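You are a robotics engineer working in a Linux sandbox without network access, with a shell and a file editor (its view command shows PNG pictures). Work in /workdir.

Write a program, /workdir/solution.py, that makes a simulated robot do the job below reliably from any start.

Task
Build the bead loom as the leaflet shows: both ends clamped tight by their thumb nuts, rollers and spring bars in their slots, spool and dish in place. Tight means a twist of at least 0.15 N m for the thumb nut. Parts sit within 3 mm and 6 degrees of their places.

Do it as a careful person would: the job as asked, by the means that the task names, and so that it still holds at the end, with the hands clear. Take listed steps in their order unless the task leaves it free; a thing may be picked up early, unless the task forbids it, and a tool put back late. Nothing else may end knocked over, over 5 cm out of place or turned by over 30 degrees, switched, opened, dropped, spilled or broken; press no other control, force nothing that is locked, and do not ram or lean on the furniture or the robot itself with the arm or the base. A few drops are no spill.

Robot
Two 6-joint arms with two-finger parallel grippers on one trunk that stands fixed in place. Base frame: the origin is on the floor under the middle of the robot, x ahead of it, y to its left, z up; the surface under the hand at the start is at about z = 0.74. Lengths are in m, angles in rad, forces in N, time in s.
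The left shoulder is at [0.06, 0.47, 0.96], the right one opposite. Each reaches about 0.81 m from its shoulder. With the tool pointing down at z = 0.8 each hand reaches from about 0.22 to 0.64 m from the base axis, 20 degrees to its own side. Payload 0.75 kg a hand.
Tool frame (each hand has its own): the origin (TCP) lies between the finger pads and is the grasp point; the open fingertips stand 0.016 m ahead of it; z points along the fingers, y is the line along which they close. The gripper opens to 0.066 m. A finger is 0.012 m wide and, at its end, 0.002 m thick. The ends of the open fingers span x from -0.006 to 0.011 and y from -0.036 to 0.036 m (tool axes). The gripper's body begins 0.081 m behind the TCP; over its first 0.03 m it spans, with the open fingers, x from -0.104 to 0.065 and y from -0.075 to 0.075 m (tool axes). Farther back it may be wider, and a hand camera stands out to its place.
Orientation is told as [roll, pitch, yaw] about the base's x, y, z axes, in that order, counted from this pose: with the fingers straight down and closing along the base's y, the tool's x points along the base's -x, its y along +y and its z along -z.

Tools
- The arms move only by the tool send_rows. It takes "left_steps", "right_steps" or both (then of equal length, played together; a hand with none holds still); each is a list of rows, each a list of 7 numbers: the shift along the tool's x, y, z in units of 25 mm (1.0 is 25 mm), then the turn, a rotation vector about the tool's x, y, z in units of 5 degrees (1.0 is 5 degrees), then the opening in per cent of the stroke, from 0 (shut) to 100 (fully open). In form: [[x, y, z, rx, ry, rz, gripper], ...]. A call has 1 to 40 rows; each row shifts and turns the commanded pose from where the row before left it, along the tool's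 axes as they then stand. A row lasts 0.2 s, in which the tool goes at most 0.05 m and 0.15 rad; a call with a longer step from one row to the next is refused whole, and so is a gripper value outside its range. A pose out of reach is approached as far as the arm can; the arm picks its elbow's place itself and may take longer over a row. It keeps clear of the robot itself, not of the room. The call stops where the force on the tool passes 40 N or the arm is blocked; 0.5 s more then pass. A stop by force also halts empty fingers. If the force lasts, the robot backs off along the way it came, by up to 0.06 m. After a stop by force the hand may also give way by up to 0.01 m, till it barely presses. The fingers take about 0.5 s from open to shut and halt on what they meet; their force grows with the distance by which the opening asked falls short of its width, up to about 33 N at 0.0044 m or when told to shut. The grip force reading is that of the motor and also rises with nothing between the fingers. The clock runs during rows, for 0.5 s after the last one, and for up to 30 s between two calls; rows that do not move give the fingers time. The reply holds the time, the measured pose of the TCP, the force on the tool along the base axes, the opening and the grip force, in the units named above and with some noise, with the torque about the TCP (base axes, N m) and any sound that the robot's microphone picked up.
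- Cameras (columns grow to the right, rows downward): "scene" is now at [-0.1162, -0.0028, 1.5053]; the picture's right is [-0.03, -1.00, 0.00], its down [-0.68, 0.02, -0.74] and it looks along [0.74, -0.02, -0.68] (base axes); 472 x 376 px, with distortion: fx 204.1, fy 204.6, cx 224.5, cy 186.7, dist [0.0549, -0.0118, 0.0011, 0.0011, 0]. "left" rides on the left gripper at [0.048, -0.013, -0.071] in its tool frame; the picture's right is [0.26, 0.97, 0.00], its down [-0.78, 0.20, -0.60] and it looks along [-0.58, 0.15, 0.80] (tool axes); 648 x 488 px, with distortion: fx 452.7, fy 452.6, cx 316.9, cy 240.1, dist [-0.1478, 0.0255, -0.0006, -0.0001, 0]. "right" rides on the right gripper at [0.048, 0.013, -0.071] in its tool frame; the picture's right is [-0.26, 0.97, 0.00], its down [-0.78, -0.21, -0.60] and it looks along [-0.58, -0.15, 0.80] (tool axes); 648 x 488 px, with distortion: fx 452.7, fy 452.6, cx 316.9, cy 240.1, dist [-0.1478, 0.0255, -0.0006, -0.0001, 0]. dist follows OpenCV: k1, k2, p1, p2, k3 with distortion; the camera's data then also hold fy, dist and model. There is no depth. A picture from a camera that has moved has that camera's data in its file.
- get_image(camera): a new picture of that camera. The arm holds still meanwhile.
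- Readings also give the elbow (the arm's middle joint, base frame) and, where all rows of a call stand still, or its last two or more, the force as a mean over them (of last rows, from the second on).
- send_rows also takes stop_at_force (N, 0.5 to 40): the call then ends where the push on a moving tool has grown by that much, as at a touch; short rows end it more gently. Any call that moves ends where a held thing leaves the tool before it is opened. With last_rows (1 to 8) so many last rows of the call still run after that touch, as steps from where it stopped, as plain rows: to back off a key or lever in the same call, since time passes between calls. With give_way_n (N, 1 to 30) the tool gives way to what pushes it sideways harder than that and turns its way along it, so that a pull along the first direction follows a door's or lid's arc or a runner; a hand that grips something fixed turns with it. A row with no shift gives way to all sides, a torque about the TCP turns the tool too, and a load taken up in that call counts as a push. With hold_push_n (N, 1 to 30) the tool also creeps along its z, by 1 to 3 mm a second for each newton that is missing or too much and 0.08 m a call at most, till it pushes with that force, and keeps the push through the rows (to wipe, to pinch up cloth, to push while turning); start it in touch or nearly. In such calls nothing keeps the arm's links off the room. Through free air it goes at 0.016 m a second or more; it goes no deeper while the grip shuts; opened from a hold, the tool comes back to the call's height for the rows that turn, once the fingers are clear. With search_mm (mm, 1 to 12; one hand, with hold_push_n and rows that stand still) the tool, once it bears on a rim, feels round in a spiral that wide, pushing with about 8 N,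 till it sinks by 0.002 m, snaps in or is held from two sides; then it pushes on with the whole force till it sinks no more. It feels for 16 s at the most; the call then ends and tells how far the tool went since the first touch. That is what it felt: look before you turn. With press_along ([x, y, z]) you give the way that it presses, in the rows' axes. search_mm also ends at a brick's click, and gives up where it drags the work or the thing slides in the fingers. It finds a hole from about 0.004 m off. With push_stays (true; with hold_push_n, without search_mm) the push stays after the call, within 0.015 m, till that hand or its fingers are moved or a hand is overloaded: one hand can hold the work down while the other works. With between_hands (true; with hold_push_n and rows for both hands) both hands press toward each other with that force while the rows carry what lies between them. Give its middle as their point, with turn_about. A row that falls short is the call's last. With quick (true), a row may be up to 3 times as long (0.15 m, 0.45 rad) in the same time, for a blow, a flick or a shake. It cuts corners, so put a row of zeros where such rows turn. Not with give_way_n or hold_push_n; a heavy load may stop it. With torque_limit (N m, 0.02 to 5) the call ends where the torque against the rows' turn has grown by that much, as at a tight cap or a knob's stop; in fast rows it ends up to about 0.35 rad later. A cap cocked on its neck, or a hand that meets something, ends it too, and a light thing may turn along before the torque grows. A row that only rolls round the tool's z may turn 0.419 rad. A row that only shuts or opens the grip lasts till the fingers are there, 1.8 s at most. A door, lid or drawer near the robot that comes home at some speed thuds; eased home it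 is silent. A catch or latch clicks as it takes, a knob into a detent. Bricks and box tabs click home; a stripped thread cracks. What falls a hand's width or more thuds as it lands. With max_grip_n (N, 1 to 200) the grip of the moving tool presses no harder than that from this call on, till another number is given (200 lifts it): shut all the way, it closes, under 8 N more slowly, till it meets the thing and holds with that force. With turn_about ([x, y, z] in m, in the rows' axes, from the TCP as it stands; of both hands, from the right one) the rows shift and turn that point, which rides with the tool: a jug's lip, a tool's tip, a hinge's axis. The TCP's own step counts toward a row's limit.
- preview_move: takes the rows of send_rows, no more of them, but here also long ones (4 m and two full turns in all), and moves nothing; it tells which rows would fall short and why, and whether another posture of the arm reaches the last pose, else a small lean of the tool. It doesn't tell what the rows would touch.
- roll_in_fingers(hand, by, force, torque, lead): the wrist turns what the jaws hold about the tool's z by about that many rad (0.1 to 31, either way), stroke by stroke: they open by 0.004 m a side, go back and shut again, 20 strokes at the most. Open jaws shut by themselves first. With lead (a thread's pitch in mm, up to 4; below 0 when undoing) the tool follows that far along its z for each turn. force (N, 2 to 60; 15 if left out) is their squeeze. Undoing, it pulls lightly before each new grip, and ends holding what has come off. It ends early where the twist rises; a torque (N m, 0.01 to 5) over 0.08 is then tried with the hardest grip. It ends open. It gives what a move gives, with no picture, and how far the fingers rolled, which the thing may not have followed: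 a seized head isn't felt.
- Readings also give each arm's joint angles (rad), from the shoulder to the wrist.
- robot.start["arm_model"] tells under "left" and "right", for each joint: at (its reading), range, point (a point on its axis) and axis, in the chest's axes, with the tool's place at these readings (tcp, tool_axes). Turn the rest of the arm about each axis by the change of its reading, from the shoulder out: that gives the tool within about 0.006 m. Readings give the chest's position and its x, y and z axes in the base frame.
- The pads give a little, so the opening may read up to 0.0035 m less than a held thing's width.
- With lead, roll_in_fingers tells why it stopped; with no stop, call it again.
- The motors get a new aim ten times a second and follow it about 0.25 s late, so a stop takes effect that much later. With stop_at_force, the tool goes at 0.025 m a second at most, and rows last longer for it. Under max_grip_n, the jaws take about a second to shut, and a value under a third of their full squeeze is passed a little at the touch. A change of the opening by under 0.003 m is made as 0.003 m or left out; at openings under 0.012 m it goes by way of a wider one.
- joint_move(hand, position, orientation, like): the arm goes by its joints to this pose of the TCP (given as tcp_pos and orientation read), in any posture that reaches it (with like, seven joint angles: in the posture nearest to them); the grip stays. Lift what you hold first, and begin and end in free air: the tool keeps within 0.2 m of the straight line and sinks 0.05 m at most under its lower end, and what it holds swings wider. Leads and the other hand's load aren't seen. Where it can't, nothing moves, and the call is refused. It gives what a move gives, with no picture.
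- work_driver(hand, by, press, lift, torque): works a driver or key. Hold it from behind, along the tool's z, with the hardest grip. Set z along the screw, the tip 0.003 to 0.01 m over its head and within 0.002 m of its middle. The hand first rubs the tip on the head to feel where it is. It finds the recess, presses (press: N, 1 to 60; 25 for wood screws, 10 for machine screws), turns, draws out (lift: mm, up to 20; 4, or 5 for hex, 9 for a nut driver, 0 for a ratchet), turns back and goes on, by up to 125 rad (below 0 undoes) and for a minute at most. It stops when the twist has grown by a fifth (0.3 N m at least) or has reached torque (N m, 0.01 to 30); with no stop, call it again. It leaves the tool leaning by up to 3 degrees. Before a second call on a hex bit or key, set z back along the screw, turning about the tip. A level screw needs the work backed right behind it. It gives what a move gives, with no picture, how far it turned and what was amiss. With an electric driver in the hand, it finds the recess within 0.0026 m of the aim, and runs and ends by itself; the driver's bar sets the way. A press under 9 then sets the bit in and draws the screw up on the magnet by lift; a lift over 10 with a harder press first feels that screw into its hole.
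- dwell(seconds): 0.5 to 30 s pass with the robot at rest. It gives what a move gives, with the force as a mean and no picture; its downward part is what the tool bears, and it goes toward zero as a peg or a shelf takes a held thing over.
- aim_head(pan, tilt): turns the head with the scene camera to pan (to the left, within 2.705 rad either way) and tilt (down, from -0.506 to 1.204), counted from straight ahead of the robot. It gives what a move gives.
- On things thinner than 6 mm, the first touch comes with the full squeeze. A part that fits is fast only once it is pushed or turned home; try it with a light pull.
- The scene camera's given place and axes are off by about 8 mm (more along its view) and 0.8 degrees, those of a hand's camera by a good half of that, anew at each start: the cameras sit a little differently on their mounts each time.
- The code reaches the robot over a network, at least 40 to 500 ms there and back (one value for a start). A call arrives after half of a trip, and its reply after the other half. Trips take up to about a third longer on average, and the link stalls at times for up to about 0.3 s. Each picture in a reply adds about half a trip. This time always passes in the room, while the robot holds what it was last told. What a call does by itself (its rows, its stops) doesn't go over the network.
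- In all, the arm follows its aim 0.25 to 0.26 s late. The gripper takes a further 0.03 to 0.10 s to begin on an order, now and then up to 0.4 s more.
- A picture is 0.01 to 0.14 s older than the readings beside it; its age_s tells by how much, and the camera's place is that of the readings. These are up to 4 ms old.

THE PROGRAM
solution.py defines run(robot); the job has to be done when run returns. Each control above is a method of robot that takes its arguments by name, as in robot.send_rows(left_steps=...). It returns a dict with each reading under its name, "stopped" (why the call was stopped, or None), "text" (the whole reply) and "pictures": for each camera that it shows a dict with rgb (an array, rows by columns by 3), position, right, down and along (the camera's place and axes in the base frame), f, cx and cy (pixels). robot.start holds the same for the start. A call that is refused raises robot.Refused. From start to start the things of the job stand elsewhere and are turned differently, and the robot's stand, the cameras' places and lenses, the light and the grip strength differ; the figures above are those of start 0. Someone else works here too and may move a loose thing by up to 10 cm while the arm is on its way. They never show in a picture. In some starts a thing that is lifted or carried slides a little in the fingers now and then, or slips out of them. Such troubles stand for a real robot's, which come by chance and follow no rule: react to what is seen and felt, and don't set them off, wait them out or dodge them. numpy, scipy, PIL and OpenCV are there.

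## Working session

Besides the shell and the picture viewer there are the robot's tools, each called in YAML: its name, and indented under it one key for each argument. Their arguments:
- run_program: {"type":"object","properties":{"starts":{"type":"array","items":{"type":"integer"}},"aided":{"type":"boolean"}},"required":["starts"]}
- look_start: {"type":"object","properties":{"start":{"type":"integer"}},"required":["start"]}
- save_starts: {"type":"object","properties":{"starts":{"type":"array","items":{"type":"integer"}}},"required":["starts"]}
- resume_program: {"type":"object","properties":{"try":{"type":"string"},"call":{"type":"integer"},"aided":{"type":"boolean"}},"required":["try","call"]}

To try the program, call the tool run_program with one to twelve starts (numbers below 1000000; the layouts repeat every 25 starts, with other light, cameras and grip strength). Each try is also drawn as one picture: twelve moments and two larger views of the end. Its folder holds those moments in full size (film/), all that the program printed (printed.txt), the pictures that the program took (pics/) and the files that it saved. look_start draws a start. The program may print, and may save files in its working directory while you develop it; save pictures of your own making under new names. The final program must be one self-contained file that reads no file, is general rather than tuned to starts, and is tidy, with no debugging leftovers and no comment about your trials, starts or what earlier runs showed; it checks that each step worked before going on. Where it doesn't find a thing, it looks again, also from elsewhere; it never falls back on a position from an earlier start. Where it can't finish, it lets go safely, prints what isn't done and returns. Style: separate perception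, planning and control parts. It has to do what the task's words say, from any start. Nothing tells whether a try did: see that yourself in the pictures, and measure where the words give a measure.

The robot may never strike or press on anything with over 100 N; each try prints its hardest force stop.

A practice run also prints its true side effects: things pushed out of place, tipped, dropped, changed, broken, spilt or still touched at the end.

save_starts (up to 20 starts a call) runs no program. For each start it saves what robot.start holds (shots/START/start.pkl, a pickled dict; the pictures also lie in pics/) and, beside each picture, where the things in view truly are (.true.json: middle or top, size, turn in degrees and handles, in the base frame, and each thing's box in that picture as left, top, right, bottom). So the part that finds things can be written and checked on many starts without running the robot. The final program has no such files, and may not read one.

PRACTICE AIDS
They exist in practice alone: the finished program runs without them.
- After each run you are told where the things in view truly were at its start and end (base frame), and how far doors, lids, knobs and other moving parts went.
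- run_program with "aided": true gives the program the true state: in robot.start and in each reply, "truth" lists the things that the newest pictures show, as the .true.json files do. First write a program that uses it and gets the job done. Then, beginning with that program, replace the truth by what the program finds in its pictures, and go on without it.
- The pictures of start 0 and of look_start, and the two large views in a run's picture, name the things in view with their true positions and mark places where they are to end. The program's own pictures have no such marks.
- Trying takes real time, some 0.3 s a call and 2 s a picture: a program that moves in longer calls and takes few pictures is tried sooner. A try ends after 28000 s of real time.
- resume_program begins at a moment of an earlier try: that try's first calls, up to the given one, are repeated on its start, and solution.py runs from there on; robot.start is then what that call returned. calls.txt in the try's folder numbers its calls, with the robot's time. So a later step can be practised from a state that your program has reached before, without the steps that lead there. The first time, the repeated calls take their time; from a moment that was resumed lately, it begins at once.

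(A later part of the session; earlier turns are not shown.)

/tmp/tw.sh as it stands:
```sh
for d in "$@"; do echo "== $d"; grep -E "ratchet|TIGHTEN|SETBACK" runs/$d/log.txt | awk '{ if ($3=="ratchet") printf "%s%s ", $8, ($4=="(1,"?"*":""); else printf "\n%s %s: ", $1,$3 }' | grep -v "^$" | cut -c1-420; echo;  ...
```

run_program:
  starts: [23,49,25,26,27,28,30,34]

```text
start 23: the program ran to its end; ended at 1576 s after 710 calls; force stops 0; side effects: none; picture: runs/030_start23/film.png
truly, at the start (base frame, m): bead loom board middle [0.395, 0.071, 0.763], turned -179.0 degrees; bead loom end middle [0.444, 0.28, 0.771], turned -70.0 degrees; warp roller middle [0.634, 0.425, 0.756], turned -98.0 degrees; spring bar middle [0.629, 0.388, 0.755], turned -98.0 degrees; bead loom end middle [0.372, -0.181, 0.771], turned -89.0 degrees; warp roller middle [0.624, 0.35, 0.756], turned -98.0 degrees; spring bar middle [0.619, 0.312, 0.755], turned -98.0 degrees; bead dish middle [0.671, -0.266, 0.751], turned -104.0 degrees; warp spool middle [0.572, -0.186, 0.757], turned 23.0 degrees; thumb nut middle [0.594, -0.072, 0.747], turned 102.0 degrees; thumb nut middle [0.672, -0.196, 0.747], turned -66.0 degrees; roller rest middle [0.626, 0.368, 0.752], turned -98.0 degrees
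truly, at the end (base frame, m): bead loom board middle [0.436, 0.059, 0.763], turned -142.0 degrees; bead loom end middle [0.356, -0.004, 0.791], turned -142.0 degrees; warp roller middle [0.549, 0.148, 0.79], turned -142.0 degrees; spring bar middle [0.348, -0.01, 0.816], turned -141.0 degrees; bead loom end middle [0.516, 0.122, 0.791], turned 38.0 degrees; warp roller middle [0.323, -0.03, 0.79], turned -142.0 degrees; spring bar middle [0.524, 0.128, 0.816], turned -142.0 degrees; bead dish middle [0.42, 0.08, 0.764], turned -6.0 degrees; warp spool middle [0.458, 0.031, 0.777], turned 42.0 degrees; thumb nut middle [0.486, 0.099, 0.777], turned 103.0 degrees; thumb nut middle [0.386, 0.02, 0.777], turned 35.0 degrees; roller rest middle [0.622, 0.37, 0.752], turned -97.0 degrees; loom peg middle [0.469, -0.738, 0.776], turned -90.0 degrees
260 614s SETBACK the left arm was stopped: stopped in row 21 (left hand): the held thing left the tool; the co
514 1255s SETBACK the board isn't where it was
710 1576s finished

start 49: the program ran to its end; ended at 790 s after 379 calls; force stops 0; side effects: none; picture: runs/030_start49/film.png
truly, at the start (base frame, m): bead loom board middle [0.453, 0.007, 0.763], turned 19.0 degrees; bead loom end middle [0.343, 0.205, 0.771], turned 106.0 degrees; warp roller middle [0.647, 0.366, 0.756], turned -106.0 degrees; spring bar middle [0.637, 0.329, 0.755], turned -106.0 degrees; bead loom end middle [0.587, -0.332, 0.771], turned -20.0 degrees; warp roller middle [0.626, 0.293, 0.756], turned -106.0 degrees; spring bar middle [0.615, 0.256, 0.755], turned -106.0 degrees; bead dish middle [0.756, -0.258, 0.751], turned 117.0 degrees; warp spool middle [0.654, -0.178, 0.757], turned -95.0 degrees; thumb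 nut middle [0.562, -0.173, 0.747], turned -116.0 degrees; thumb nut middle [0.501, -0.162, 0.747], turned -9.0 degrees; roller rest middle [0.631, 0.311, 0.752], turned -106.0 degrees
truly, at the end (base frame, m): bead loom board middle [0.389, 0.041, 0.763], turned 28.0 degrees; bead loom end middle [0.479, 0.089, 0.792], turned 27.0 degrees; warp roller middle [0.647, 0.366, 0.756], turned -106.0 degrees; spring bar middle [0.637, 0.329, 0.755], turned -106.0 degrees; bead loom end middle [0.299, -0.007, 0.791], turned -152.0 degrees; warp roller middle [0.626, 0.293, 0.756], turned -106.0 degrees; spring bar middle [0.615, 0.256, 0.755], turned -106.0 degrees; bead dish middle [0.756, -0.258, 0.751], turned 117.0 degrees; warp spool middle [0.654, -0.178, 0.757], turned -95.0 degrees; thumb nut middle [0.332, 0.011, 0.777], turned -159.0 degrees; thumb nut middle [0.446, 0.071, 0.777], turned -4.0 degrees; roller rest middle [0.631, 0.311, 0.752], turned -106.0 degrees
136 235s SETBACK the right arm was stopped: stopped in row 5 (right hand): the held thing left the tool; the c
274 616s SETBACK the nut isn't in its place
307 678s SETBACK the nut isn't in its place
340 728s SETBACK the nut isn't in its place
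373 778s SETBACK the nut isn't in its place
not done: nut, roller, bar, spool, dish
379 790s finished

start 25: the program ran to its end; ended at 1035 s after 537 calls; force stops 0; side effects: none; picture: runs/030_start25/film.png
truly, at the start (base frame, m): bead loom board middle [0.461, 0.059, 0.763], turned 20.0 degrees; bead loom end middle [0.42, 0.29, 0.771], turned -43.0 degrees; warp roller middle [0.576, 0.346, 0.756], turned -71.0 degrees; spring bar middle [0.589, 0.31, 0.755], turned -71.0 degrees; bead loom end middle [0.45, -0.17, 0.771], turned -40.0 degrees; warp roller middle [0.601, 0.274, 0.756], turned -71.0 degrees; spring bar middle [0.613, 0.238, 0.755], turned -71.0 degrees; bead dish middle [0.614, -0.265, 0.751], turned 75.0 degrees; warp spool middle [0.705, -0.302, 0.757], turned 59.0 degrees; thumb nut middle [0.624, -0.117, 0.747], turned -116.0 degrees; thumb nut middle [0.586, -0.199, 0.747], turned -154.0 degrees; roller rest middle [0.595, 0.292, 0.752], turned -71.0 degrees; bead loom leaflet middle [0.77, 0.118, 0.873], turned -89.0 degrees
truly, at the end (base frame, m): bead loom board middle [0.44, 0.056, 0.763], turned 37.0 degrees; bead loom end middle [0.358, -0.006, 0.791], turned -143.0 degrees; warp roller middle [0.325, -0.031, 0.79], turned -143.0 degrees; spring bar middle [0.351, -0.012, 0.816], turned -143.0 degrees; bead loom end middle [0.521, 0.117, 0.791], turned 37.0 degrees; warp roller middle [0.554, 0.143, 0.79], turned -143.0 degrees; spring bar middle [0.529, 0.124, 0.816], turned 37.0 degrees; bead dish middle [0.456, 0.035, 0.764], turned 98.0 degrees; warp spool middle [0.418, 0.085, 0.777], turned 106.0 degrees; thumb nut middle [0.491, 0.094, 0.777], turned -140.0 degrees; thumb nut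 middle [0.388, 0.017, 0.777], turned 161.0 degrees; roller rest middle [0.589, 0.296, 0.752], turned -70.0 degrees
497 978s SETBACK the dish isn't where it was
537 1035s finished

start 26: the program ran to its end; ended at 932 s after 454 calls; force stops 0; side effects: none; picture: runs/030_start26/film.png
truly, at the start (base frame, m): bead loom board middle [0.468, -0.02, 0.763], turned 171.0 degrees; bead loom end middle [0.436, 0.263, 0.771], turned 175.0 degrees; warp roller middle [0.586, 0.295, 0.756], turned -103.0 degrees; spring bar middle [0.577, 0.258, 0.755], turned -103.0 degrees; bead loom end middle [0.35, -0.258, 0.771], turned 52.0 degrees; warp roller middle [0.569, 0.221, 0.756], turned -103.0 degrees; spring bar middle [0.561, 0.184, 0.755], turned -103.0 degrees; bead dish middle [0.52, -0.342, 0.751], turned 7.0 degrees; warp spool middle [0.62, -0.156, 0.757], turned 44.0 degrees; thumb nut middle [0.519, -0.145, 0.747], turned 143.0 degrees; thumb nut middle [0.542, -0.211, 0.747], turned -132.0 degrees
truly, at the end (base frame, m): bead loom board middle [0.392, 0.04, 0.763], turned -151.0 degrees; bead loom end middle [0.481, 0.09, 0.791], turned 29.0 degrees; warp roller middle [0.518, 0.11, 0.79], turned -151.0 degrees; spring bar middle [0.294, -0.014, 0.816], turned -151.0 degrees; bead loom end middle [0.303, -0.01, 0.791], turned -151.0 degrees; warp roller middle [0.266, -0.03, 0.79], turned -151.0 degrees; spring bar middle [0.489, 0.095, 0.816], turned -150.0 degrees; bead dish middle [0.379, 0.063, 0.764], turned 96.0 degrees; warp spool middle [0.409, 0.009, 0.777], turned 62.0 degrees; thumb nut middle [0.447, 0.072, 0.777], turned 152.0 degrees; thumb nut middle [0.336, 0.009, 0.777], turned 116.0 degrees; roller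 rest middle [0.572, 0.243, 0.752], turned -102.0 degrees
454 932s finished

start 27: the program ran to its end; ended at 1166 s after 565 calls; force stops 0; side effects: none; picture: runs/030_start27/film.png
truly, at the start (base frame, m): bead loom board middle [0.452, 0.047, 0.763], turned -22.0 degrees; bead loom end middle [0.375, 0.254, 0.771], turned -34.0 degrees; warp roller middle [0.603, 0.355, 0.756], turned -93.0 degrees; spring bar middle [0.601, 0.317, 0.755], turned -93.0 degrees; bead loom end middle [0.419, -0.149, 0.771], turned 3.0 degrees; warp roller middle [0.599, 0.279, 0.756], turned -93.0 degrees; spring bar middle [0.597, 0.241, 0.755], turned -93.0 degrees; bead dish middle [0.652, -0.363, 0.751], turned -71.0 degrees; warp spool middle [0.631, -0.155, 0.757], turned -97.0 degrees; thumb nut middle [0.584, -0.278, 0.747], turned -128.0 degrees; loom peg middle [0.469, -0.788, 0.776], turned -90.0 degrees; loom peg middle [0.469, -0.832, 0.776], turned -90.0 degrees; loom peg middle [0.513, -0.788, 0.776], turned -90.0 degrees; loom peg middle [0.513, -0.832, 0.776], turned -90.0 degrees; loom peg middle [0.557, -0.788, 0.776], turned -90.0 degrees; loom peg rack middle [0.535, -0.81, 0.752], turned -90.0 degrees
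truly, at the end (base frame, m): bead loom board middle [0.415, 0.048, 0.763], turned 37.0 degrees; bead loom end middle [0.334, -0.013, 0.791], turned -143.0 degrees; warp roller middle [0.301, -0.039, 0.79], turned -143.0 degrees; spring bar middle [0.326, -0.019, 0.816], turned -142.0 degrees; bead loom end middle [0.497, 0.11, 0.791], turned 37.0 degrees; warp roller middle [0.531, 0.135, 0.79], turned -143.0 degrees; spring bar middle [0.504, 0.115, 0.816], turned -143.0 degrees; bead dish middle [0.431, 0.028, 0.764], turned -14.0 degrees; warp spool middle [0.394, 0.077, 0.777], turned -50.0 degrees; thumb nut middle [0.466, 0.087, 0.777], turned -81.0 degrees; thumb nut middle [0.364, 0.01, 0.777], turned -156.0 degrees; roller rest middle [0.602, 0.297, 0.752], turned -93.0 degrees
164 283s SETBACK the fingers missed the end
170 290s SETBACK the end isn't where it was
565 1166s finished

start 28: the program ran to its end; ended at 889 s after 494 calls; force stops 0; side effects: none; picture: runs/030_start28/film.png
truly, at the start (base frame, m): bead loom board middle [0.467, 0.02, 0.763], turned 28.0 degrees; bead loom end middle [0.406, 0.262, 0.771], turned 76.0 degrees; warp roller middle [0.623, 0.341, 0.756], turned -99.0 degrees; spring bar middle [0.617, 0.304, 0.755], turned -99.0 degrees; bead loom end middle [0.364, -0.212, 0.771], turned -53.0 degrees; warp roller middle [0.612, 0.266, 0.756], turned -99.0 degrees; spring bar middle [0.606, 0.229, 0.755], turned -99.0 degrees; bead dish middle [0.737, -0.215, 0.751], turned 179.0 degrees; warp spool middle [0.685, -0.156, 0.757], turned 172.0 degrees; thumb nut middle [0.473, -0.201, 0.747], turned 145.0 degrees; thumb nut middle [0.54, -0.196, 0.747], turned -143.0 degrees; roller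 rest middle [0.614, 0.285, 0.752], turned -99.0 degrees
truly, at the end (base frame, m): bead loom board middle [0.418, 0.049, 0.763], turned 39.0 degrees; bead loom end middle [0.498, 0.113, 0.791], turned 39.0 degrees; warp roller middle [0.531, 0.138, 0.79], turned -141.0 degrees; spring bar middle [0.331, -0.021, 0.816], turned -142.0 degrees; bead loom end middle [0.339, -0.015, 0.791], turned -142.0 degrees; warp roller middle [0.306, -0.041, 0.79], turned -142.0 degrees; spring bar middle [0.506, 0.118, 0.816], turned -141.0 degrees; bead dish middle [0.435, 0.029, 0.764], turned -72.0 degrees; warp spool middle [0.396, 0.077, 0.777], turned 170.0 degrees; thumb nut middle [0.468, 0.089, 0.777], turned -90.0 degrees; thumb nut middle [0.368, 0.009, 0.777], turned -161.0 degrees; roller rest middle [0.611, 0.288, 0.752], turned -99.0 degrees
494 889s finished

start 30: the program ran to its end; ended at 1227 s after 567 calls; force stops 0; side effects: none; picture: runs/030_start30/film.png
truly, at the start (base frame, m): bead loom board middle [0.509, 0.035, 0.763], turned 165.0 degrees; bead loom end middle [0.379, 0.308, 0.771], turned 148.0 degrees; warp roller middle [0.567, 0.356, 0.756], turned -113.0 degrees; spring bar middle [0.552, 0.321, 0.755], turned -113.0 degrees; bead loom end middle [0.371, -0.3, 0.771], turned -22.0 degrees; warp roller middle [0.537, 0.286, 0.756], turned -113.0 degrees; spring bar middle [0.522, 0.252, 0.755], turned -113.0 degrees; bead dish middle [0.577, -0.253, 0.751], turned 6.0 degrees; warp spool middle [0.55, -0.123, 0.757], turned 15.0 degrees; thumb nut middle [0.494, -0.24, 0.747], turned -105.0 degrees; thumb nut middle [0.435, -0.163, 0.747], turned 163.0 degrees; roller rest middle [0.544, 0.303, 0.752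], turned -113.0 degrees
truly, at the end (base frame, m): bead loom board middle [0.387, 0.043, 0.763], turned -147.0 degrees; bead loom end middle [0.301, -0.013, 0.791], turned -147.0 degrees; warp roller middle [0.507, 0.121, 0.79], turned -147.0 degrees; spring bar middle [0.48, 0.105, 0.816], turned -147.0 degrees; bead loom end middle [0.472, 0.099, 0.791], turned 33.0 degrees; warp roller middle [0.267, -0.037, 0.79], turned -147.0 degrees; spring bar middle [0.293, -0.018, 0.816], turned -147.0 degrees; bead dish middle [0.373, 0.065, 0.764], turned 51.0 degrees; warp spool middle [0.407, 0.013, 0.777], turned 27.0 degrees; thumb nut middle [0.333, 0.008, 0.777], turned -112.0 degrees; thumb nut middle [0.44, 0.078, 0.777], turned 36.0 degrees; roller rest middle [0.541, 0.308, 0.752], turned -114.0 degrees
567 1227s finished

start 34: the program ran to its end; ended at 1218 s after 583 calls; force stops 0; side effects: none; picture: runs/030_start34/film.png
truly, at the start (base frame, m): bead loom board middle [0.418, 0.055, 0.763], turned 156.0 degrees; bead loom end middle [0.383, 0.25, 0.771], turned 160.0 degrees; warp roller middle [0.616, 0.383, 0.756], turned -92.0 degrees; spring bar middle [0.615, 0.345, 0.755], turned -92.0 degrees; bead loom end middle [0.393, -0.168, 0.771], turned 72.0 degrees; warp roller middle [0.614, 0.307, 0.756], turned -92.0 degrees; spring bar middle [0.612, 0.269, 0.755], turned -92.0 degrees; bead dish middle [0.605, -0.172, 0.751], turned -154.0 degrees; warp spool middle [0.564, -0.336, 0.757], turned -101.0 degrees; thumb nut middle [0.484, -0.103, 0.747], turned -101.0 degrees; thumb nut middle [0.506, -0.312, 0.747], turned 149.0 degrees; roller rest middle [0.614, 0.325, 0.752], turned -92.0 degrees
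truly, at the end (base frame, m): bead loom board middle [0.414, 0.077, 0.763], turned -154.0 degrees; bead loom end middle [0.323, 0.031, 0.791], turned -154.0 degrees; warp roller middle [0.543, 0.14, 0.79], turned -153.0 degrees; spring bar middle [0.314, 0.027, 0.816], turned -154.0 degrees; bead loom end middle [0.506, 0.122, 0.791], turned 27.0 degrees; warp roller middle [0.286, 0.012, 0.79], turned -154.0 degrees; spring bar middle [0.514, 0.126, 0.816], turned -153.0 degrees; bead dish middle [0.403, 0.1, 0.764], turned -107.0 degrees; warp spool middle [0.43, 0.044, 0.777], turned -71.0 degrees; thumb nut middle [0.357, 0.048, 0.777], turned 165.0 degrees; thumb nut middle [0.472, 0.105, 0.777], turned 25.0 degrees; roller rest middle [0.611, 0.327, 0.752], turned -92.0 degrees
583 1218s finished
```

```bash
cd /workdir; awk '$1>=122 && $1<=165' runs/030_start49/log.txt | cut -c1-150 | grep -v "roller" | head -70; echo ...; awk '$1>=236 && $1<=308' runs/030_start49/log.txt | grep -v " go " | cut -c1-150
```

```text
123 211s   grip 66.0 -> 66.0 0.0 [450.22  79.76 779.  ]
124 213s   go l [449.42  80.27 868.33] err [-0.72  0.44 -1.22  0.14  0.18 -0.15] F [1.8, -1.2, -5.3] w66.0
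124 213s CONFIRM left end[479.9  97.5 760.1]
125 214s   go l [506.97 134.61 917.34] err [ 2.01  2.06  0.86 -0.03  0.01  0.31] F [-0.6, 1.1, 0.8] w66.0
126 214s   fit 126 loom01  m0.80 e0.87 p0.56 s0.99 [ 0.1   1.27  0.54 -0.07  0.06  0.07]
126 214s   fit 126 end  m0.83 e0.83 p0.85 s0.99 [ 0.24 -0.22  0.06 -0.19 -0.24  0.2 ]
126 214s CHECKPOINT
126 214s CARRY_OUT right nut[ 500.4 -162.   739.3]->nut[336.4  15.6 770.1] cost 0.4 lean 0
126 214s TAKE right nut[ 500.4 -162.   739.3] 
127 221s   go l [ 321.22  379.23 1000.96] err [ 1.22 -0.77  0.96 -0.1  -0.39 -0.36] F [6.2, -2.3, 0.8] w66.0
128 224s   go r [ 494.12 -170.85  805.5 ] err [-1.26  0.83  0.71 -0.08 -0.22  0.07] F [-9.1, -5.6, 1.8] w66.0
129 224s   fit 129 nut  m0.75 e0.75 p0.63 s1.00 [-2.24 -0.57 -0.64 -0.18  0.3   0.  ]
130 226s   go r [ 500.08 -161.48  793.74] err [ 0.21  0.06 -0.09 -0.08 -0.01  0.19] F [-9.0, -6.4, 1.2] w38.0
131 227s   go r [ 499.28 -162.04  776.03] err [-0.58 -0.5  -0.8  -0.14 -0.05 -0.1 ] F [0.9, 1.7, 2.6] w38.0
132 228s   go r [ 499.28 -161.81  767.63] err [-0.59 -0.27 -0.23 -0.04  0.01 -0.1 ] F [1.2, 1.6, 2.2] w38.0
133 229s   go r [ 499.08 -161.89  762.33] err [-0.79 -0.35 -0.53 -0.04  0.01 -0.1 ] F [2.3, 0.9, 2.9] w38.0
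134 230s   grip 0.0 -> 24.8 33.0 [ 498.98 -161.89  761.24]
134 230s LIFT right nut[ 498.1 -162.5  739.4]
135 231s   go r [ 497.87 -161.34  788.98] err [-1.11  0.55 -2.26  0.09  0.4   0.07] F [1.3, 1.0, -5.7] w24.8
135 231s BRING right nut[336.4  15.6 770.1]
136 235s send_rows {} stopped: stopped in row 5 (right hand): the held thing left the tool; the commanded pose is now the measured one ["right joints 
136 235s SETBACK the right arm was stopped: stopped in row 5 (right hand): the held thing left the tool; the commanded pose is now the measured one
136 235s RECOVER
138 238s   grip 10.0 -> 9.9 0.0 [427.3  -63.65 832.45]
139 239s   go r [425.91 -64.98 871.27] err [-1.39 -1.33  1.27 -0.08  0.09  0.  ] F [1.4, 1.8, -5.6] w9.9
140 240s joint_move {'hand': 'right'} stopped: None 
140 240s CHECKPOINT
140 240s CARRY_OUT right nut[ 561.  -173.4  739.7]->nut[336.4  15.6 770.1] cost 0.5 lean 10
140 240s TAKE right nut[ 561.  -173.4  739.7] 
141 243s   go r [ 548.98 -190.77  802.74] err [ 1.7  -2.57 -0.01 -0.28 -0.05 -0.23] F [-0.1, -0.3, 2.8] w66.0
142 243s   fit 142 nut  m0.88 e0.88 p0.72 s1.00 [-1.24  0.36 -1.03 -0.24  0.71  0.  ]
143 244s   go r [ 554.72 -173.37  792.68] err [-1.43  1.81 -0.15 -0.11  0.06 -0.07] F [-9.8, -5.8, 2.3] w38.0
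144 245s   go r [ 559.11 -172.23  776.75] err [ 0.4   1.48  0.66  0.24 -0.05  0.03] F [-6.8, -4.8, 3.0] w38.0
145 246s   go r [ 560.42 -172.23  767.46] err [ 0.44  0.75 -0.33 -0.01 -0.08  0.21] F [-10.0, -6.8, 1.7] w38.0
146 247s   go r [ 559.81 -173.03  762.59] err [-0.92 -0.49 -0.27 -0.32  0.2   0.19] F [-9.6, -5.3, 3.2] w38.0
147 248s   grip 0.0 -> 24.8 33.3 [ 560.42 -172.53  762.47]
147 248s LIFT right nut[ 559.8 -173.1  739. ]
148 250s   go r [ 559.5  -172.97  787.7 ] err [-0.92 -0.44 -4.76 -0.06  0.3  -0.09] F [5.5, 4.2, -6.7] w24.8
148 250s BRING right nut[336.4  15.6 770.1]
149 257s   go r [358.94  -7.79 844.91] err [-3.04  1.11 -1.43 -0.24  0.37  0.03] F [6.9, 10.6, -4.8] w24.8
150 257s   fit 150 nut held m0.83 e0.83 p0.83 s0.94 [ 0.21  0.16  1.93 -0.07  0.48  0.01]
150 257s   fit 150 loom01  m0.81 e0.81 p0.76 s0.33 [ 1.66 -1.09 -0.01  0.1  -0.31 -0.1 ]
151 258s   go r [337.6   15.7  837.86] err [-0.62  0.98  0.58  0.16  0.1   0.31] F [-4.5, -9.5, 0.4] w24.8
152 260s   go r [338.91  14.64 819.56] err [ 0.69 -0.07  0.28 -0.02 -0.15 -0.16] F [1.1, 0.4, 2.5] w24.8
153 260s   fit 153 nut held m0.87 e0.87 p0.85 s0.94 [ 0.02 -0.02 -0.05  0.09 -0.04 -0.02]
153 260s INSERT right nut[337.8  14.5 769.1] 
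154 261s   go r [338.31  14.47 812.72] err [ 0.05 -0.25  0.49  0.25 -0.34 -0.13] F [0.3, 1.1, 2.4] w24.8
155 262s   go r [337.68  13.61 803.17] err [-0.59 -1.11 -0.55 -0.21  0.01  0.26] F [-3.8, -7.4, 1.8] w24.8
156 263s   go r [338.06  13.73 799.58] err [-0.21 -0.99  2.55 -0.21  0.18  0.28] F [-7.1, -14.6, 7.6] w24.8
156 263s RELEASE right nut[337.5  13.4 774.2]
158 265s   grip 37.7 -> 37.6 0.1 [338.05  13.83 799.77]
159 266s   go r [335.95  10.23 834.04] err [ 2.4   0.29  1.09  0.32 -0.02 -0.47] F [5.9, 10.6, -3.3] w37.6
159 266s CONFIRM right nut[337.8  14.5 769.1]
160 269s   go r [312.6  -12.45 861.39] err [-0.52 -1.47 -1.93  0.    0.13 -0.36] F [0.6, -1.0, 2.3] w65.7
161 269s   fit 161 loom01  m0.74 e0.74 p0.86 s0.70 [-0.75 -0.59 -0.18  0.12 -0.18  0.07]
161 269s   fit 161 nut  m0.90 e0.90 p0.86 s1.00 [ 0.04 -0.09  2.86 -0.76  1.65  0.02]
161 269s CHECKPOINT
161 269s TIGHTEN nut[337.1  13.8 769.1]
162 272s   go r [324.7    1.1  856.48] err [-1.21 -1.58 -2.37 -0.65  0.25 -0.07] F [-6.6, -10.4, 0.3] w65.7
163 272s   fit 163 loom01  m0.73 e0.73 p0.86 s0.58 [ 0.15 -0.25 -0.09  0.12  0.09 -0.04]
164 274s   go r [340.73  13.92 824.47] err [ 0.58 -1.3   0.61 -0.14 -0.02 -0.23] F [-5.2, -9.6, 0.9] w37.6
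165 276s   go r [341.11  14.09 806.54] err [ 0.96 -1.13 -0.31  0.06 -0.09  0.05] F [0.7, 0.4, 2.3] w37.6
...
236 556s   ratchet (1, 15, 0.0327) twist 0.22 w25.1 25.2 [337.18  10.57 792.32]
237 558s   grip 37.7 -> 38.0 0.0 [334.41  12.27 792.53]
239 560s joint_move {'hand': 'right'} stopped: None 
241 562s   fit 241 loom01  m0.81 e0.81 p0.84 s0.57 [-1.29  0.45  0.06 -0.23 -0.24  0.23]
241 562s CHECKPOINT
241 562s SEARCH 
243 564s   fit 243 nut  m0.57 e0.63 p0.54 s1.00 [ 0.42  0.9  -0.68  0.03 -0.03  0.  ]
243 564s CHECKPOINT
243 564s CARRY_OUT left nut[420.3 -43.7 739.3]->nut[444.9  69.1 769.7] cost 0.9 lean 20
243 564s TAKE left nut[420.3 -43.7 739.3] 
246 573s   fit 246 nut  m0.81 e0.81 p0.63 s1.00 [-1.96  1.45 -2.23  0.15  0.63  6.17]
251 580s   grip 0.0 -> 24.8 33.4 [417.15 -41.24 760.48]
251 580s LIFT left nut[418.3 -42.3 737.8]
252 581s BRING left nut[444.9  69.1 769.7]
254 589s   fit 254 nut held m0.63 e0.63 p0.72 s0.96 [-1.4  -0.03  2.69  0.03  1.14 -0.01]
254 589s   fit 254 loom01  m0.66 e0.68 p0.86 s0.20 [-0.89  1.09  0.28 -0.13 -0.09 -0.34]
257 591s   fit 257 nut held m0.71 e0.71 p0.72 s0.94 [-0.39 -0.17  0.76  0.5  -0.19 -0.19]
257 591s INSERT left nut[444.3  69.8 769.8] 
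261 595s RELEASE left nut[445.   69.7 771.5]
263 597s   grip 37.7 -> 37.6 0.0 [440.39  69.23 796.72]
264 599s CONFIRM left nut[444.3  69.8 769.8]
266 600s   fit 266 loom01  m0.74 e0.74 p0.84 s0.40 [-0.27 -0.65  0.75 -0.11  0.04  0.11]
266 600s   fit 266 nut  m0.75 e0.75 p0.74 s0.93 [ 0.72 -0.42 -7.92 -0.96  1.6  -0.01]
268 603s   fit 268 loom01  m0.82 e0.82 p0.77 s0.53 [ 0.72 -0.14  0.13 -0.42 -0.24  0.24]
268 603s   fit 268 nut  m0.96 e0.96 p0.64 s0.74 [ -0.06  -0.21 -11.91  -0.34  -0.54   0.  ]
270 606s   fit 270 loom01  m0.64 e0.64 p0.78 s0.37 [ 0.19 -0.05 -0.07 -0.33 -0.24 -0.03]
270 606s   fit 270 nut  m0.89 e0.89 p0.92 s0.96 [ 2.17  0.25 -9.02  1.06 -3.29  0.02]
272 613s   fit 272 loom01  m0.83 e0.83 p0.63 s0.71 [-0.54  0.7   0.95 -0.2  -0.02 -0.03]
272 613s   fit 272 nut  m0.74 e0.97 p0.43 s0.70 [  0.78  -1.05 -12.23  -0.08   0.77   0.01]
274 616s   fit 274 loom01  m0.83 e0.83 p0.68 s0.32 [ 0.37 -0.69 -0.16 -0.49 -0.24  0.02]
274 616s   fit 274 nut  m0.82 e0.82 p0.76 s0.83 [  1.15  -0.55 -10.63   0.09   0.61  -0.  ]
274 616s   fit 266 nut  m0.83 e0.83 p0.67 s0.69 [-0.81 -0.97 -9.36  1.31 -2.03  4.56]
274 616s   fit 268 nut  m0.66 e0.80 p0.48 s1.00 [ 2.05 -0.23 -4.66 -2.37 -1.1   8.36]
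274 616s   fit 270 nut  m0.80 e0.80 p0.73 s1.00 [ 0.94 -0.78 -5.88 -1.77 -3.03  6.75]
274 616s   fit 272 nut  m0.60 e0.91 p0.35 s1.00 [ 0.43  1.6  -2.99 -0.47 -1.04 -8.81]
274 616s   fit 274 nut  m0.66 e0.70 p0.57 s1.00 [-0.19  0.62 -5.7   0.35  1.66 12.15]
274 616s SETBACK the nut isn't in its place
274 616s RECOVER
276 619s   grip 66.0 -> 65.7 0.1 [418.98  80.28 866.66]
278 621s joint_move {'hand': 'left'} stopped: None 
278 621s CHECKPOINT
278 621s CARRY_OUT left nut[446.   68.5 765.1]->nut[444.5  69.5 769.3] cost 1.1 lean 0
278 621s TAKE left nut[446.   68.5 765.1] 
280 630s   fit 280 nut  m0.69 e0.69 p0.85 s0.96 [-0.38  0.39 -0.75  0.07  0.11 -0.09]
285 642s   grip 0.0 -> 24.8 32.8 [442.92  70.65 788.54]
285 642s LIFT left nut[445.6  68.9 764.3]
286 644s BRING left nut[444.5  69.5 769.3]
288 653s   fit 288 nut held m0.72 e0.72 p0.80 s0.96 [-0.22 -0.23  0.24  1.88 -1.59  0.04]
288 653s   fit 288 loom01  m0.69 e0.69 p0.90 s0.26 [-0.92  1.11  0.44  0.05 -0.13  0.03]
291 655s   fit 291 nut held m0.69 e0.69 p0.80 s0.96 [-0.2  -0.17  0.11  0.73 -0.55  0.02]
291 655s INSERT left nut[443.6  70.3 770.1] 
294 659s RELEASE left nut[443.8  71.1 771.7]
296 661s   grip 37.7 -> 38.0 0.0 [446.04  70.86 797.74]
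297 662s CONFIRM left nut[443.6  70.3 770.1]
299 663s   fit 299 loom01  m0.75 e0.75 p0.89 s0.47 [-0.02 -0.13  0.54 -0.15 -0.07 -0.03]
299 663s   fit 299 nut  m0.80 e0.80 p0.83 s0.97 [ 0.21 -0.19 -8.1  -2.88 -1.38 -0.01]
301 666s   fit 301 loom01  m0.79 e0.79 p0.75 s0.50 [ 0.4  -0.6  -0.23 -0.13 -0.12  0.31]
301 666s   fit 301 nut  m0.95 e0.95 p0.93 s0.75 [  0.45   0.39 -10.67   0.51   0.89  -0.02]
303 672s   fit 303 loom01  m0.81 e0.81 p0.70 s0.39 [-0.96  0.98  0.83 -0.12  0.14 -0.29]
303 672s   fit 303 nut  m0.85 e0.85 p0.88 s0.96 [-0.25 -0.01 -8.15 -0.26  2.01 -0.  ]
305 675s   fit 305 loom01  m0.78 e0.79 p0.61 s0.58 [ 0.69 -0.38  0.65 -0.14  0.16  0.13]
305 675s   fit 305 nut  m0.97 e0.97 p0.93 s0.66 [  0.68  -1.19 -11.24   0.48   0.94   0.01]
307 678s   fit 307 loom01  m0.79 e0.82 p0.59 s0.64 [ 0.22  0.35  0.57 -0.52  0.03  0.13]
307 678s   fit 307 nut  m0.89 e0.89 p0.91 s0.67 [ -1.62  -0.29 -11.09   0.08  -0.18  -0.01]
307 678s   fit 299 nut  m0.81 e0.81 p0.74 s0.96 [ 0.02 -0.28 -9.94  5.69 -3.11 -4.75]
307 678s   fit 301 nut  m0.82 e0.82 p0.66 s1.00 [-2.03 -0.31 -3.87  0.2   0.69 -8.83]
307 678s   fit 303 nut  m0.86 e0.86 p0.89 s0.96 [ -1.    -0.38 -11.04   0.32   2.11   0.94]
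307 678s   fit 305 nut  m0.88 e0.88 p0.79 s1.00 [-1.45  1.25 -6.54 -0.72  1.11 -9.28]
307 678s   fit 307 nut  m0.88 e0.88 p0.70 s1.00 [ 3.27  1.41 -3.3  -0.33 -0.07 10.01]
307 678s SETBACK the nut isn't in its place
307 678s RECOVER
```

```bash
cd /workdir && bash /tmp/tw.sh 030_start{23,49,25,26,27,28,30,34}
```

```text
== 030_start23
175 TIGHTEN: 0.1 0.01 0.12 0.06 0.01 0.03 0.07 0.1 -0.03 0.06 0.04 0.06 0.02 0.06 0.05 0.0 0.21 0.22* 0.19* 0.18* 0.11* 0.14* 0.16* 0.06* 0.16* 0.17* 0.06* 0.21* 0.15* 0.2* 
260 SETBACK: 
291 TIGHTEN: 0.16* 0.08* 0.16* 0.16* 0.15* 
366 TIGHTEN: 0.06 0.06 0.11 0.04 0.02 0.08 0.1 0.02 0.04 0.08 0.01 0.06 0.08 0.06 0.07 0.02 0.16 0.17 0.11 0.1 0.16 0.19 0.2 0.18 0.18* 0.08* 0.07* 0.13* 0.17* 0.19* 0.19* 0.13* 0.17* 0.16* 0.17* 0.21* 0.2* 0.23* 0.18* 0.15* 0.22* 
514 SETBACK: 

== 030_start49
136 SETBACK: 
161 TIGHTEN: 0.03 0.04 0.04 0.04 0.08 0.08 0.07 0.03 0.04 0.02 0.05 0.06 0.05 0.03 0.08 0.06 0.19 0.14 0.12 0.17 0.2* 0.1* 0.23* 0.24* 0.19* 0.17* 0.22* 0.18* 0.24* 0.2* 0.18* 0.25* 0.22* 
274 SETBACK: 
307 SETBACK: 
340 SETBACK: 
373 SETBACK: 

== 030_start25
185 TIGHTEN: 0.03 0.01 0.04 -0.02 0.02 0.01 0.05 -0.03 0.07 0.0 0.04 0.03 0.05 0.0 0.05 0.04 0.21 0.24* 0.24* 0.21* 0.17* 0.22* 0.27* 0.26* 0.26* 
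266 TIGHTEN: 0.07 0.05 0.0 0.13 0.08 0.04 0.12 0.02 0.04 0.05 0.03 0.1 0.08 0.05 0.08 0.04 0.22 0.14* 0.11* 0.19* 0.23* 0.23* 0.2* 0.22* 0.23* 0.2* 0.18* 0.22* 0.18* 0.22* 
497 SETBACK: 

== 030_start26
169 TIGHTEN: 0.01 0.02 0.05 0.07 0.08 0.09 0.06 0.09 0.01 0.06 0.08 0.11 0.08 0.07 0.13 0.0 0.3 0.33* 0.34* 0.32* 0.32* 0.27* 0.32* 
241 TIGHTEN: 0.07 0.07 0.06 0.06 0.07 0.03 0.08 0.03 0.08 -0.01 0.05 0.09 0.01 0.01 0.06 0.02 0.28 0.27* 0.17* 0.32* 0.36* 0.27* 0.29* 

== 030_start27
164 SETBACK: 
170 SETBACK: 
221 TIGHTEN: 0.06 0.08 0.09 0.01 0.08 0.06 0.13 0.06 0.05 0.06 0.1 0.06 0.0 0.06 0.11 0.04 0.19 0.22 0.25* 0.21* 0.22* 0.24* 0.27* 0.28* 0.27* 
301 TIGHTEN: 0.05 0.0 0.08 0.0 -0.01 0.01 0.04 0.01 0.04 0.05 0.03 0.04 0.0 0.04 0.05 0.16 0.25 0.29* 0.23* 0.19* 0.19* 0.13* 0.15* 0.16* 0.25* 0.21* 0.2* 0.19* 0.18* 0.18* 0.16* 

== 030_start28
150 TIGHTEN: 0.09 0.05 0.04 0.06 0.09 0.09 0.08 -0.02 0.02 0.01 0.07 0.03 0.07 0.02 0.03 0.03 0.23 0.25* 0.22* 0.29* 0.17* 0.29* 0.27* 
244 TIGHTEN: 0.04 0.08 0.04 -0.01 -0.03 0.01 0.04 0.0 0.04 0.06 0.03 0.13 0.07 0.03 0.05 0.05 0.27 0.25* 0.25* 0.24* 0.23* 0.23* 0.27* 0.25* 

== 030_start30
185 TIGHTEN: 0.03 0.02 0.0 0.08 0.09 0.05 0.06 0.07 0.05 0.06 0.05 0.04 0.09 0.05 0.06 0.06 0.21 0.25* 0.16* 0.22* 0.23* 0.22* 0.2* 0.16* 0.18* 0.18* 0.2* 0.2* 0.14* 0.21* 
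282 TIGHTEN: 0.08 0.05 0.05 0.01 0.02 0.07 0.05 0.08 0.05 0.04 0.04 0.03 0.01 0.08 0.04 0.01 0.19 0.15 0.12 0.16 0.22 0.2* 0.16* 0.08* 0.17* 0.14* 0.15* 0.18* 0.18* 0.16* 0.18* 0.13* 0.14* 0.2* 0.14* 0.17* 0.19* 0.16* 0.13* 

== 030_start34
206 TIGHTEN: -0.03 0.04 0.05 0.04 -0.06 0.05 0.02 0.02 -0.03 0.06 0.01 -0.01 0.03 0.04 0.08 0.02 0.21 0.2* 0.27* 0.23* 0.13* 0.18* 0.28* 0.19* 0.18* 0.2* 0.26* 0.14* 0.16* 0.22* 
334 TIGHTEN: -0.02 -0.02 -0.04 -0.03 -0.01 0.03 0.08 0.04 0.05 0.01 0.01 0.04 0.01 0.05 -0.07 -0.06 0.25 0.18* 0.2* 0.27* 0.25* 0.11* 0.15* 0.19* 0.22* 0.22* 0.19* 0.23* 0.28* 
```

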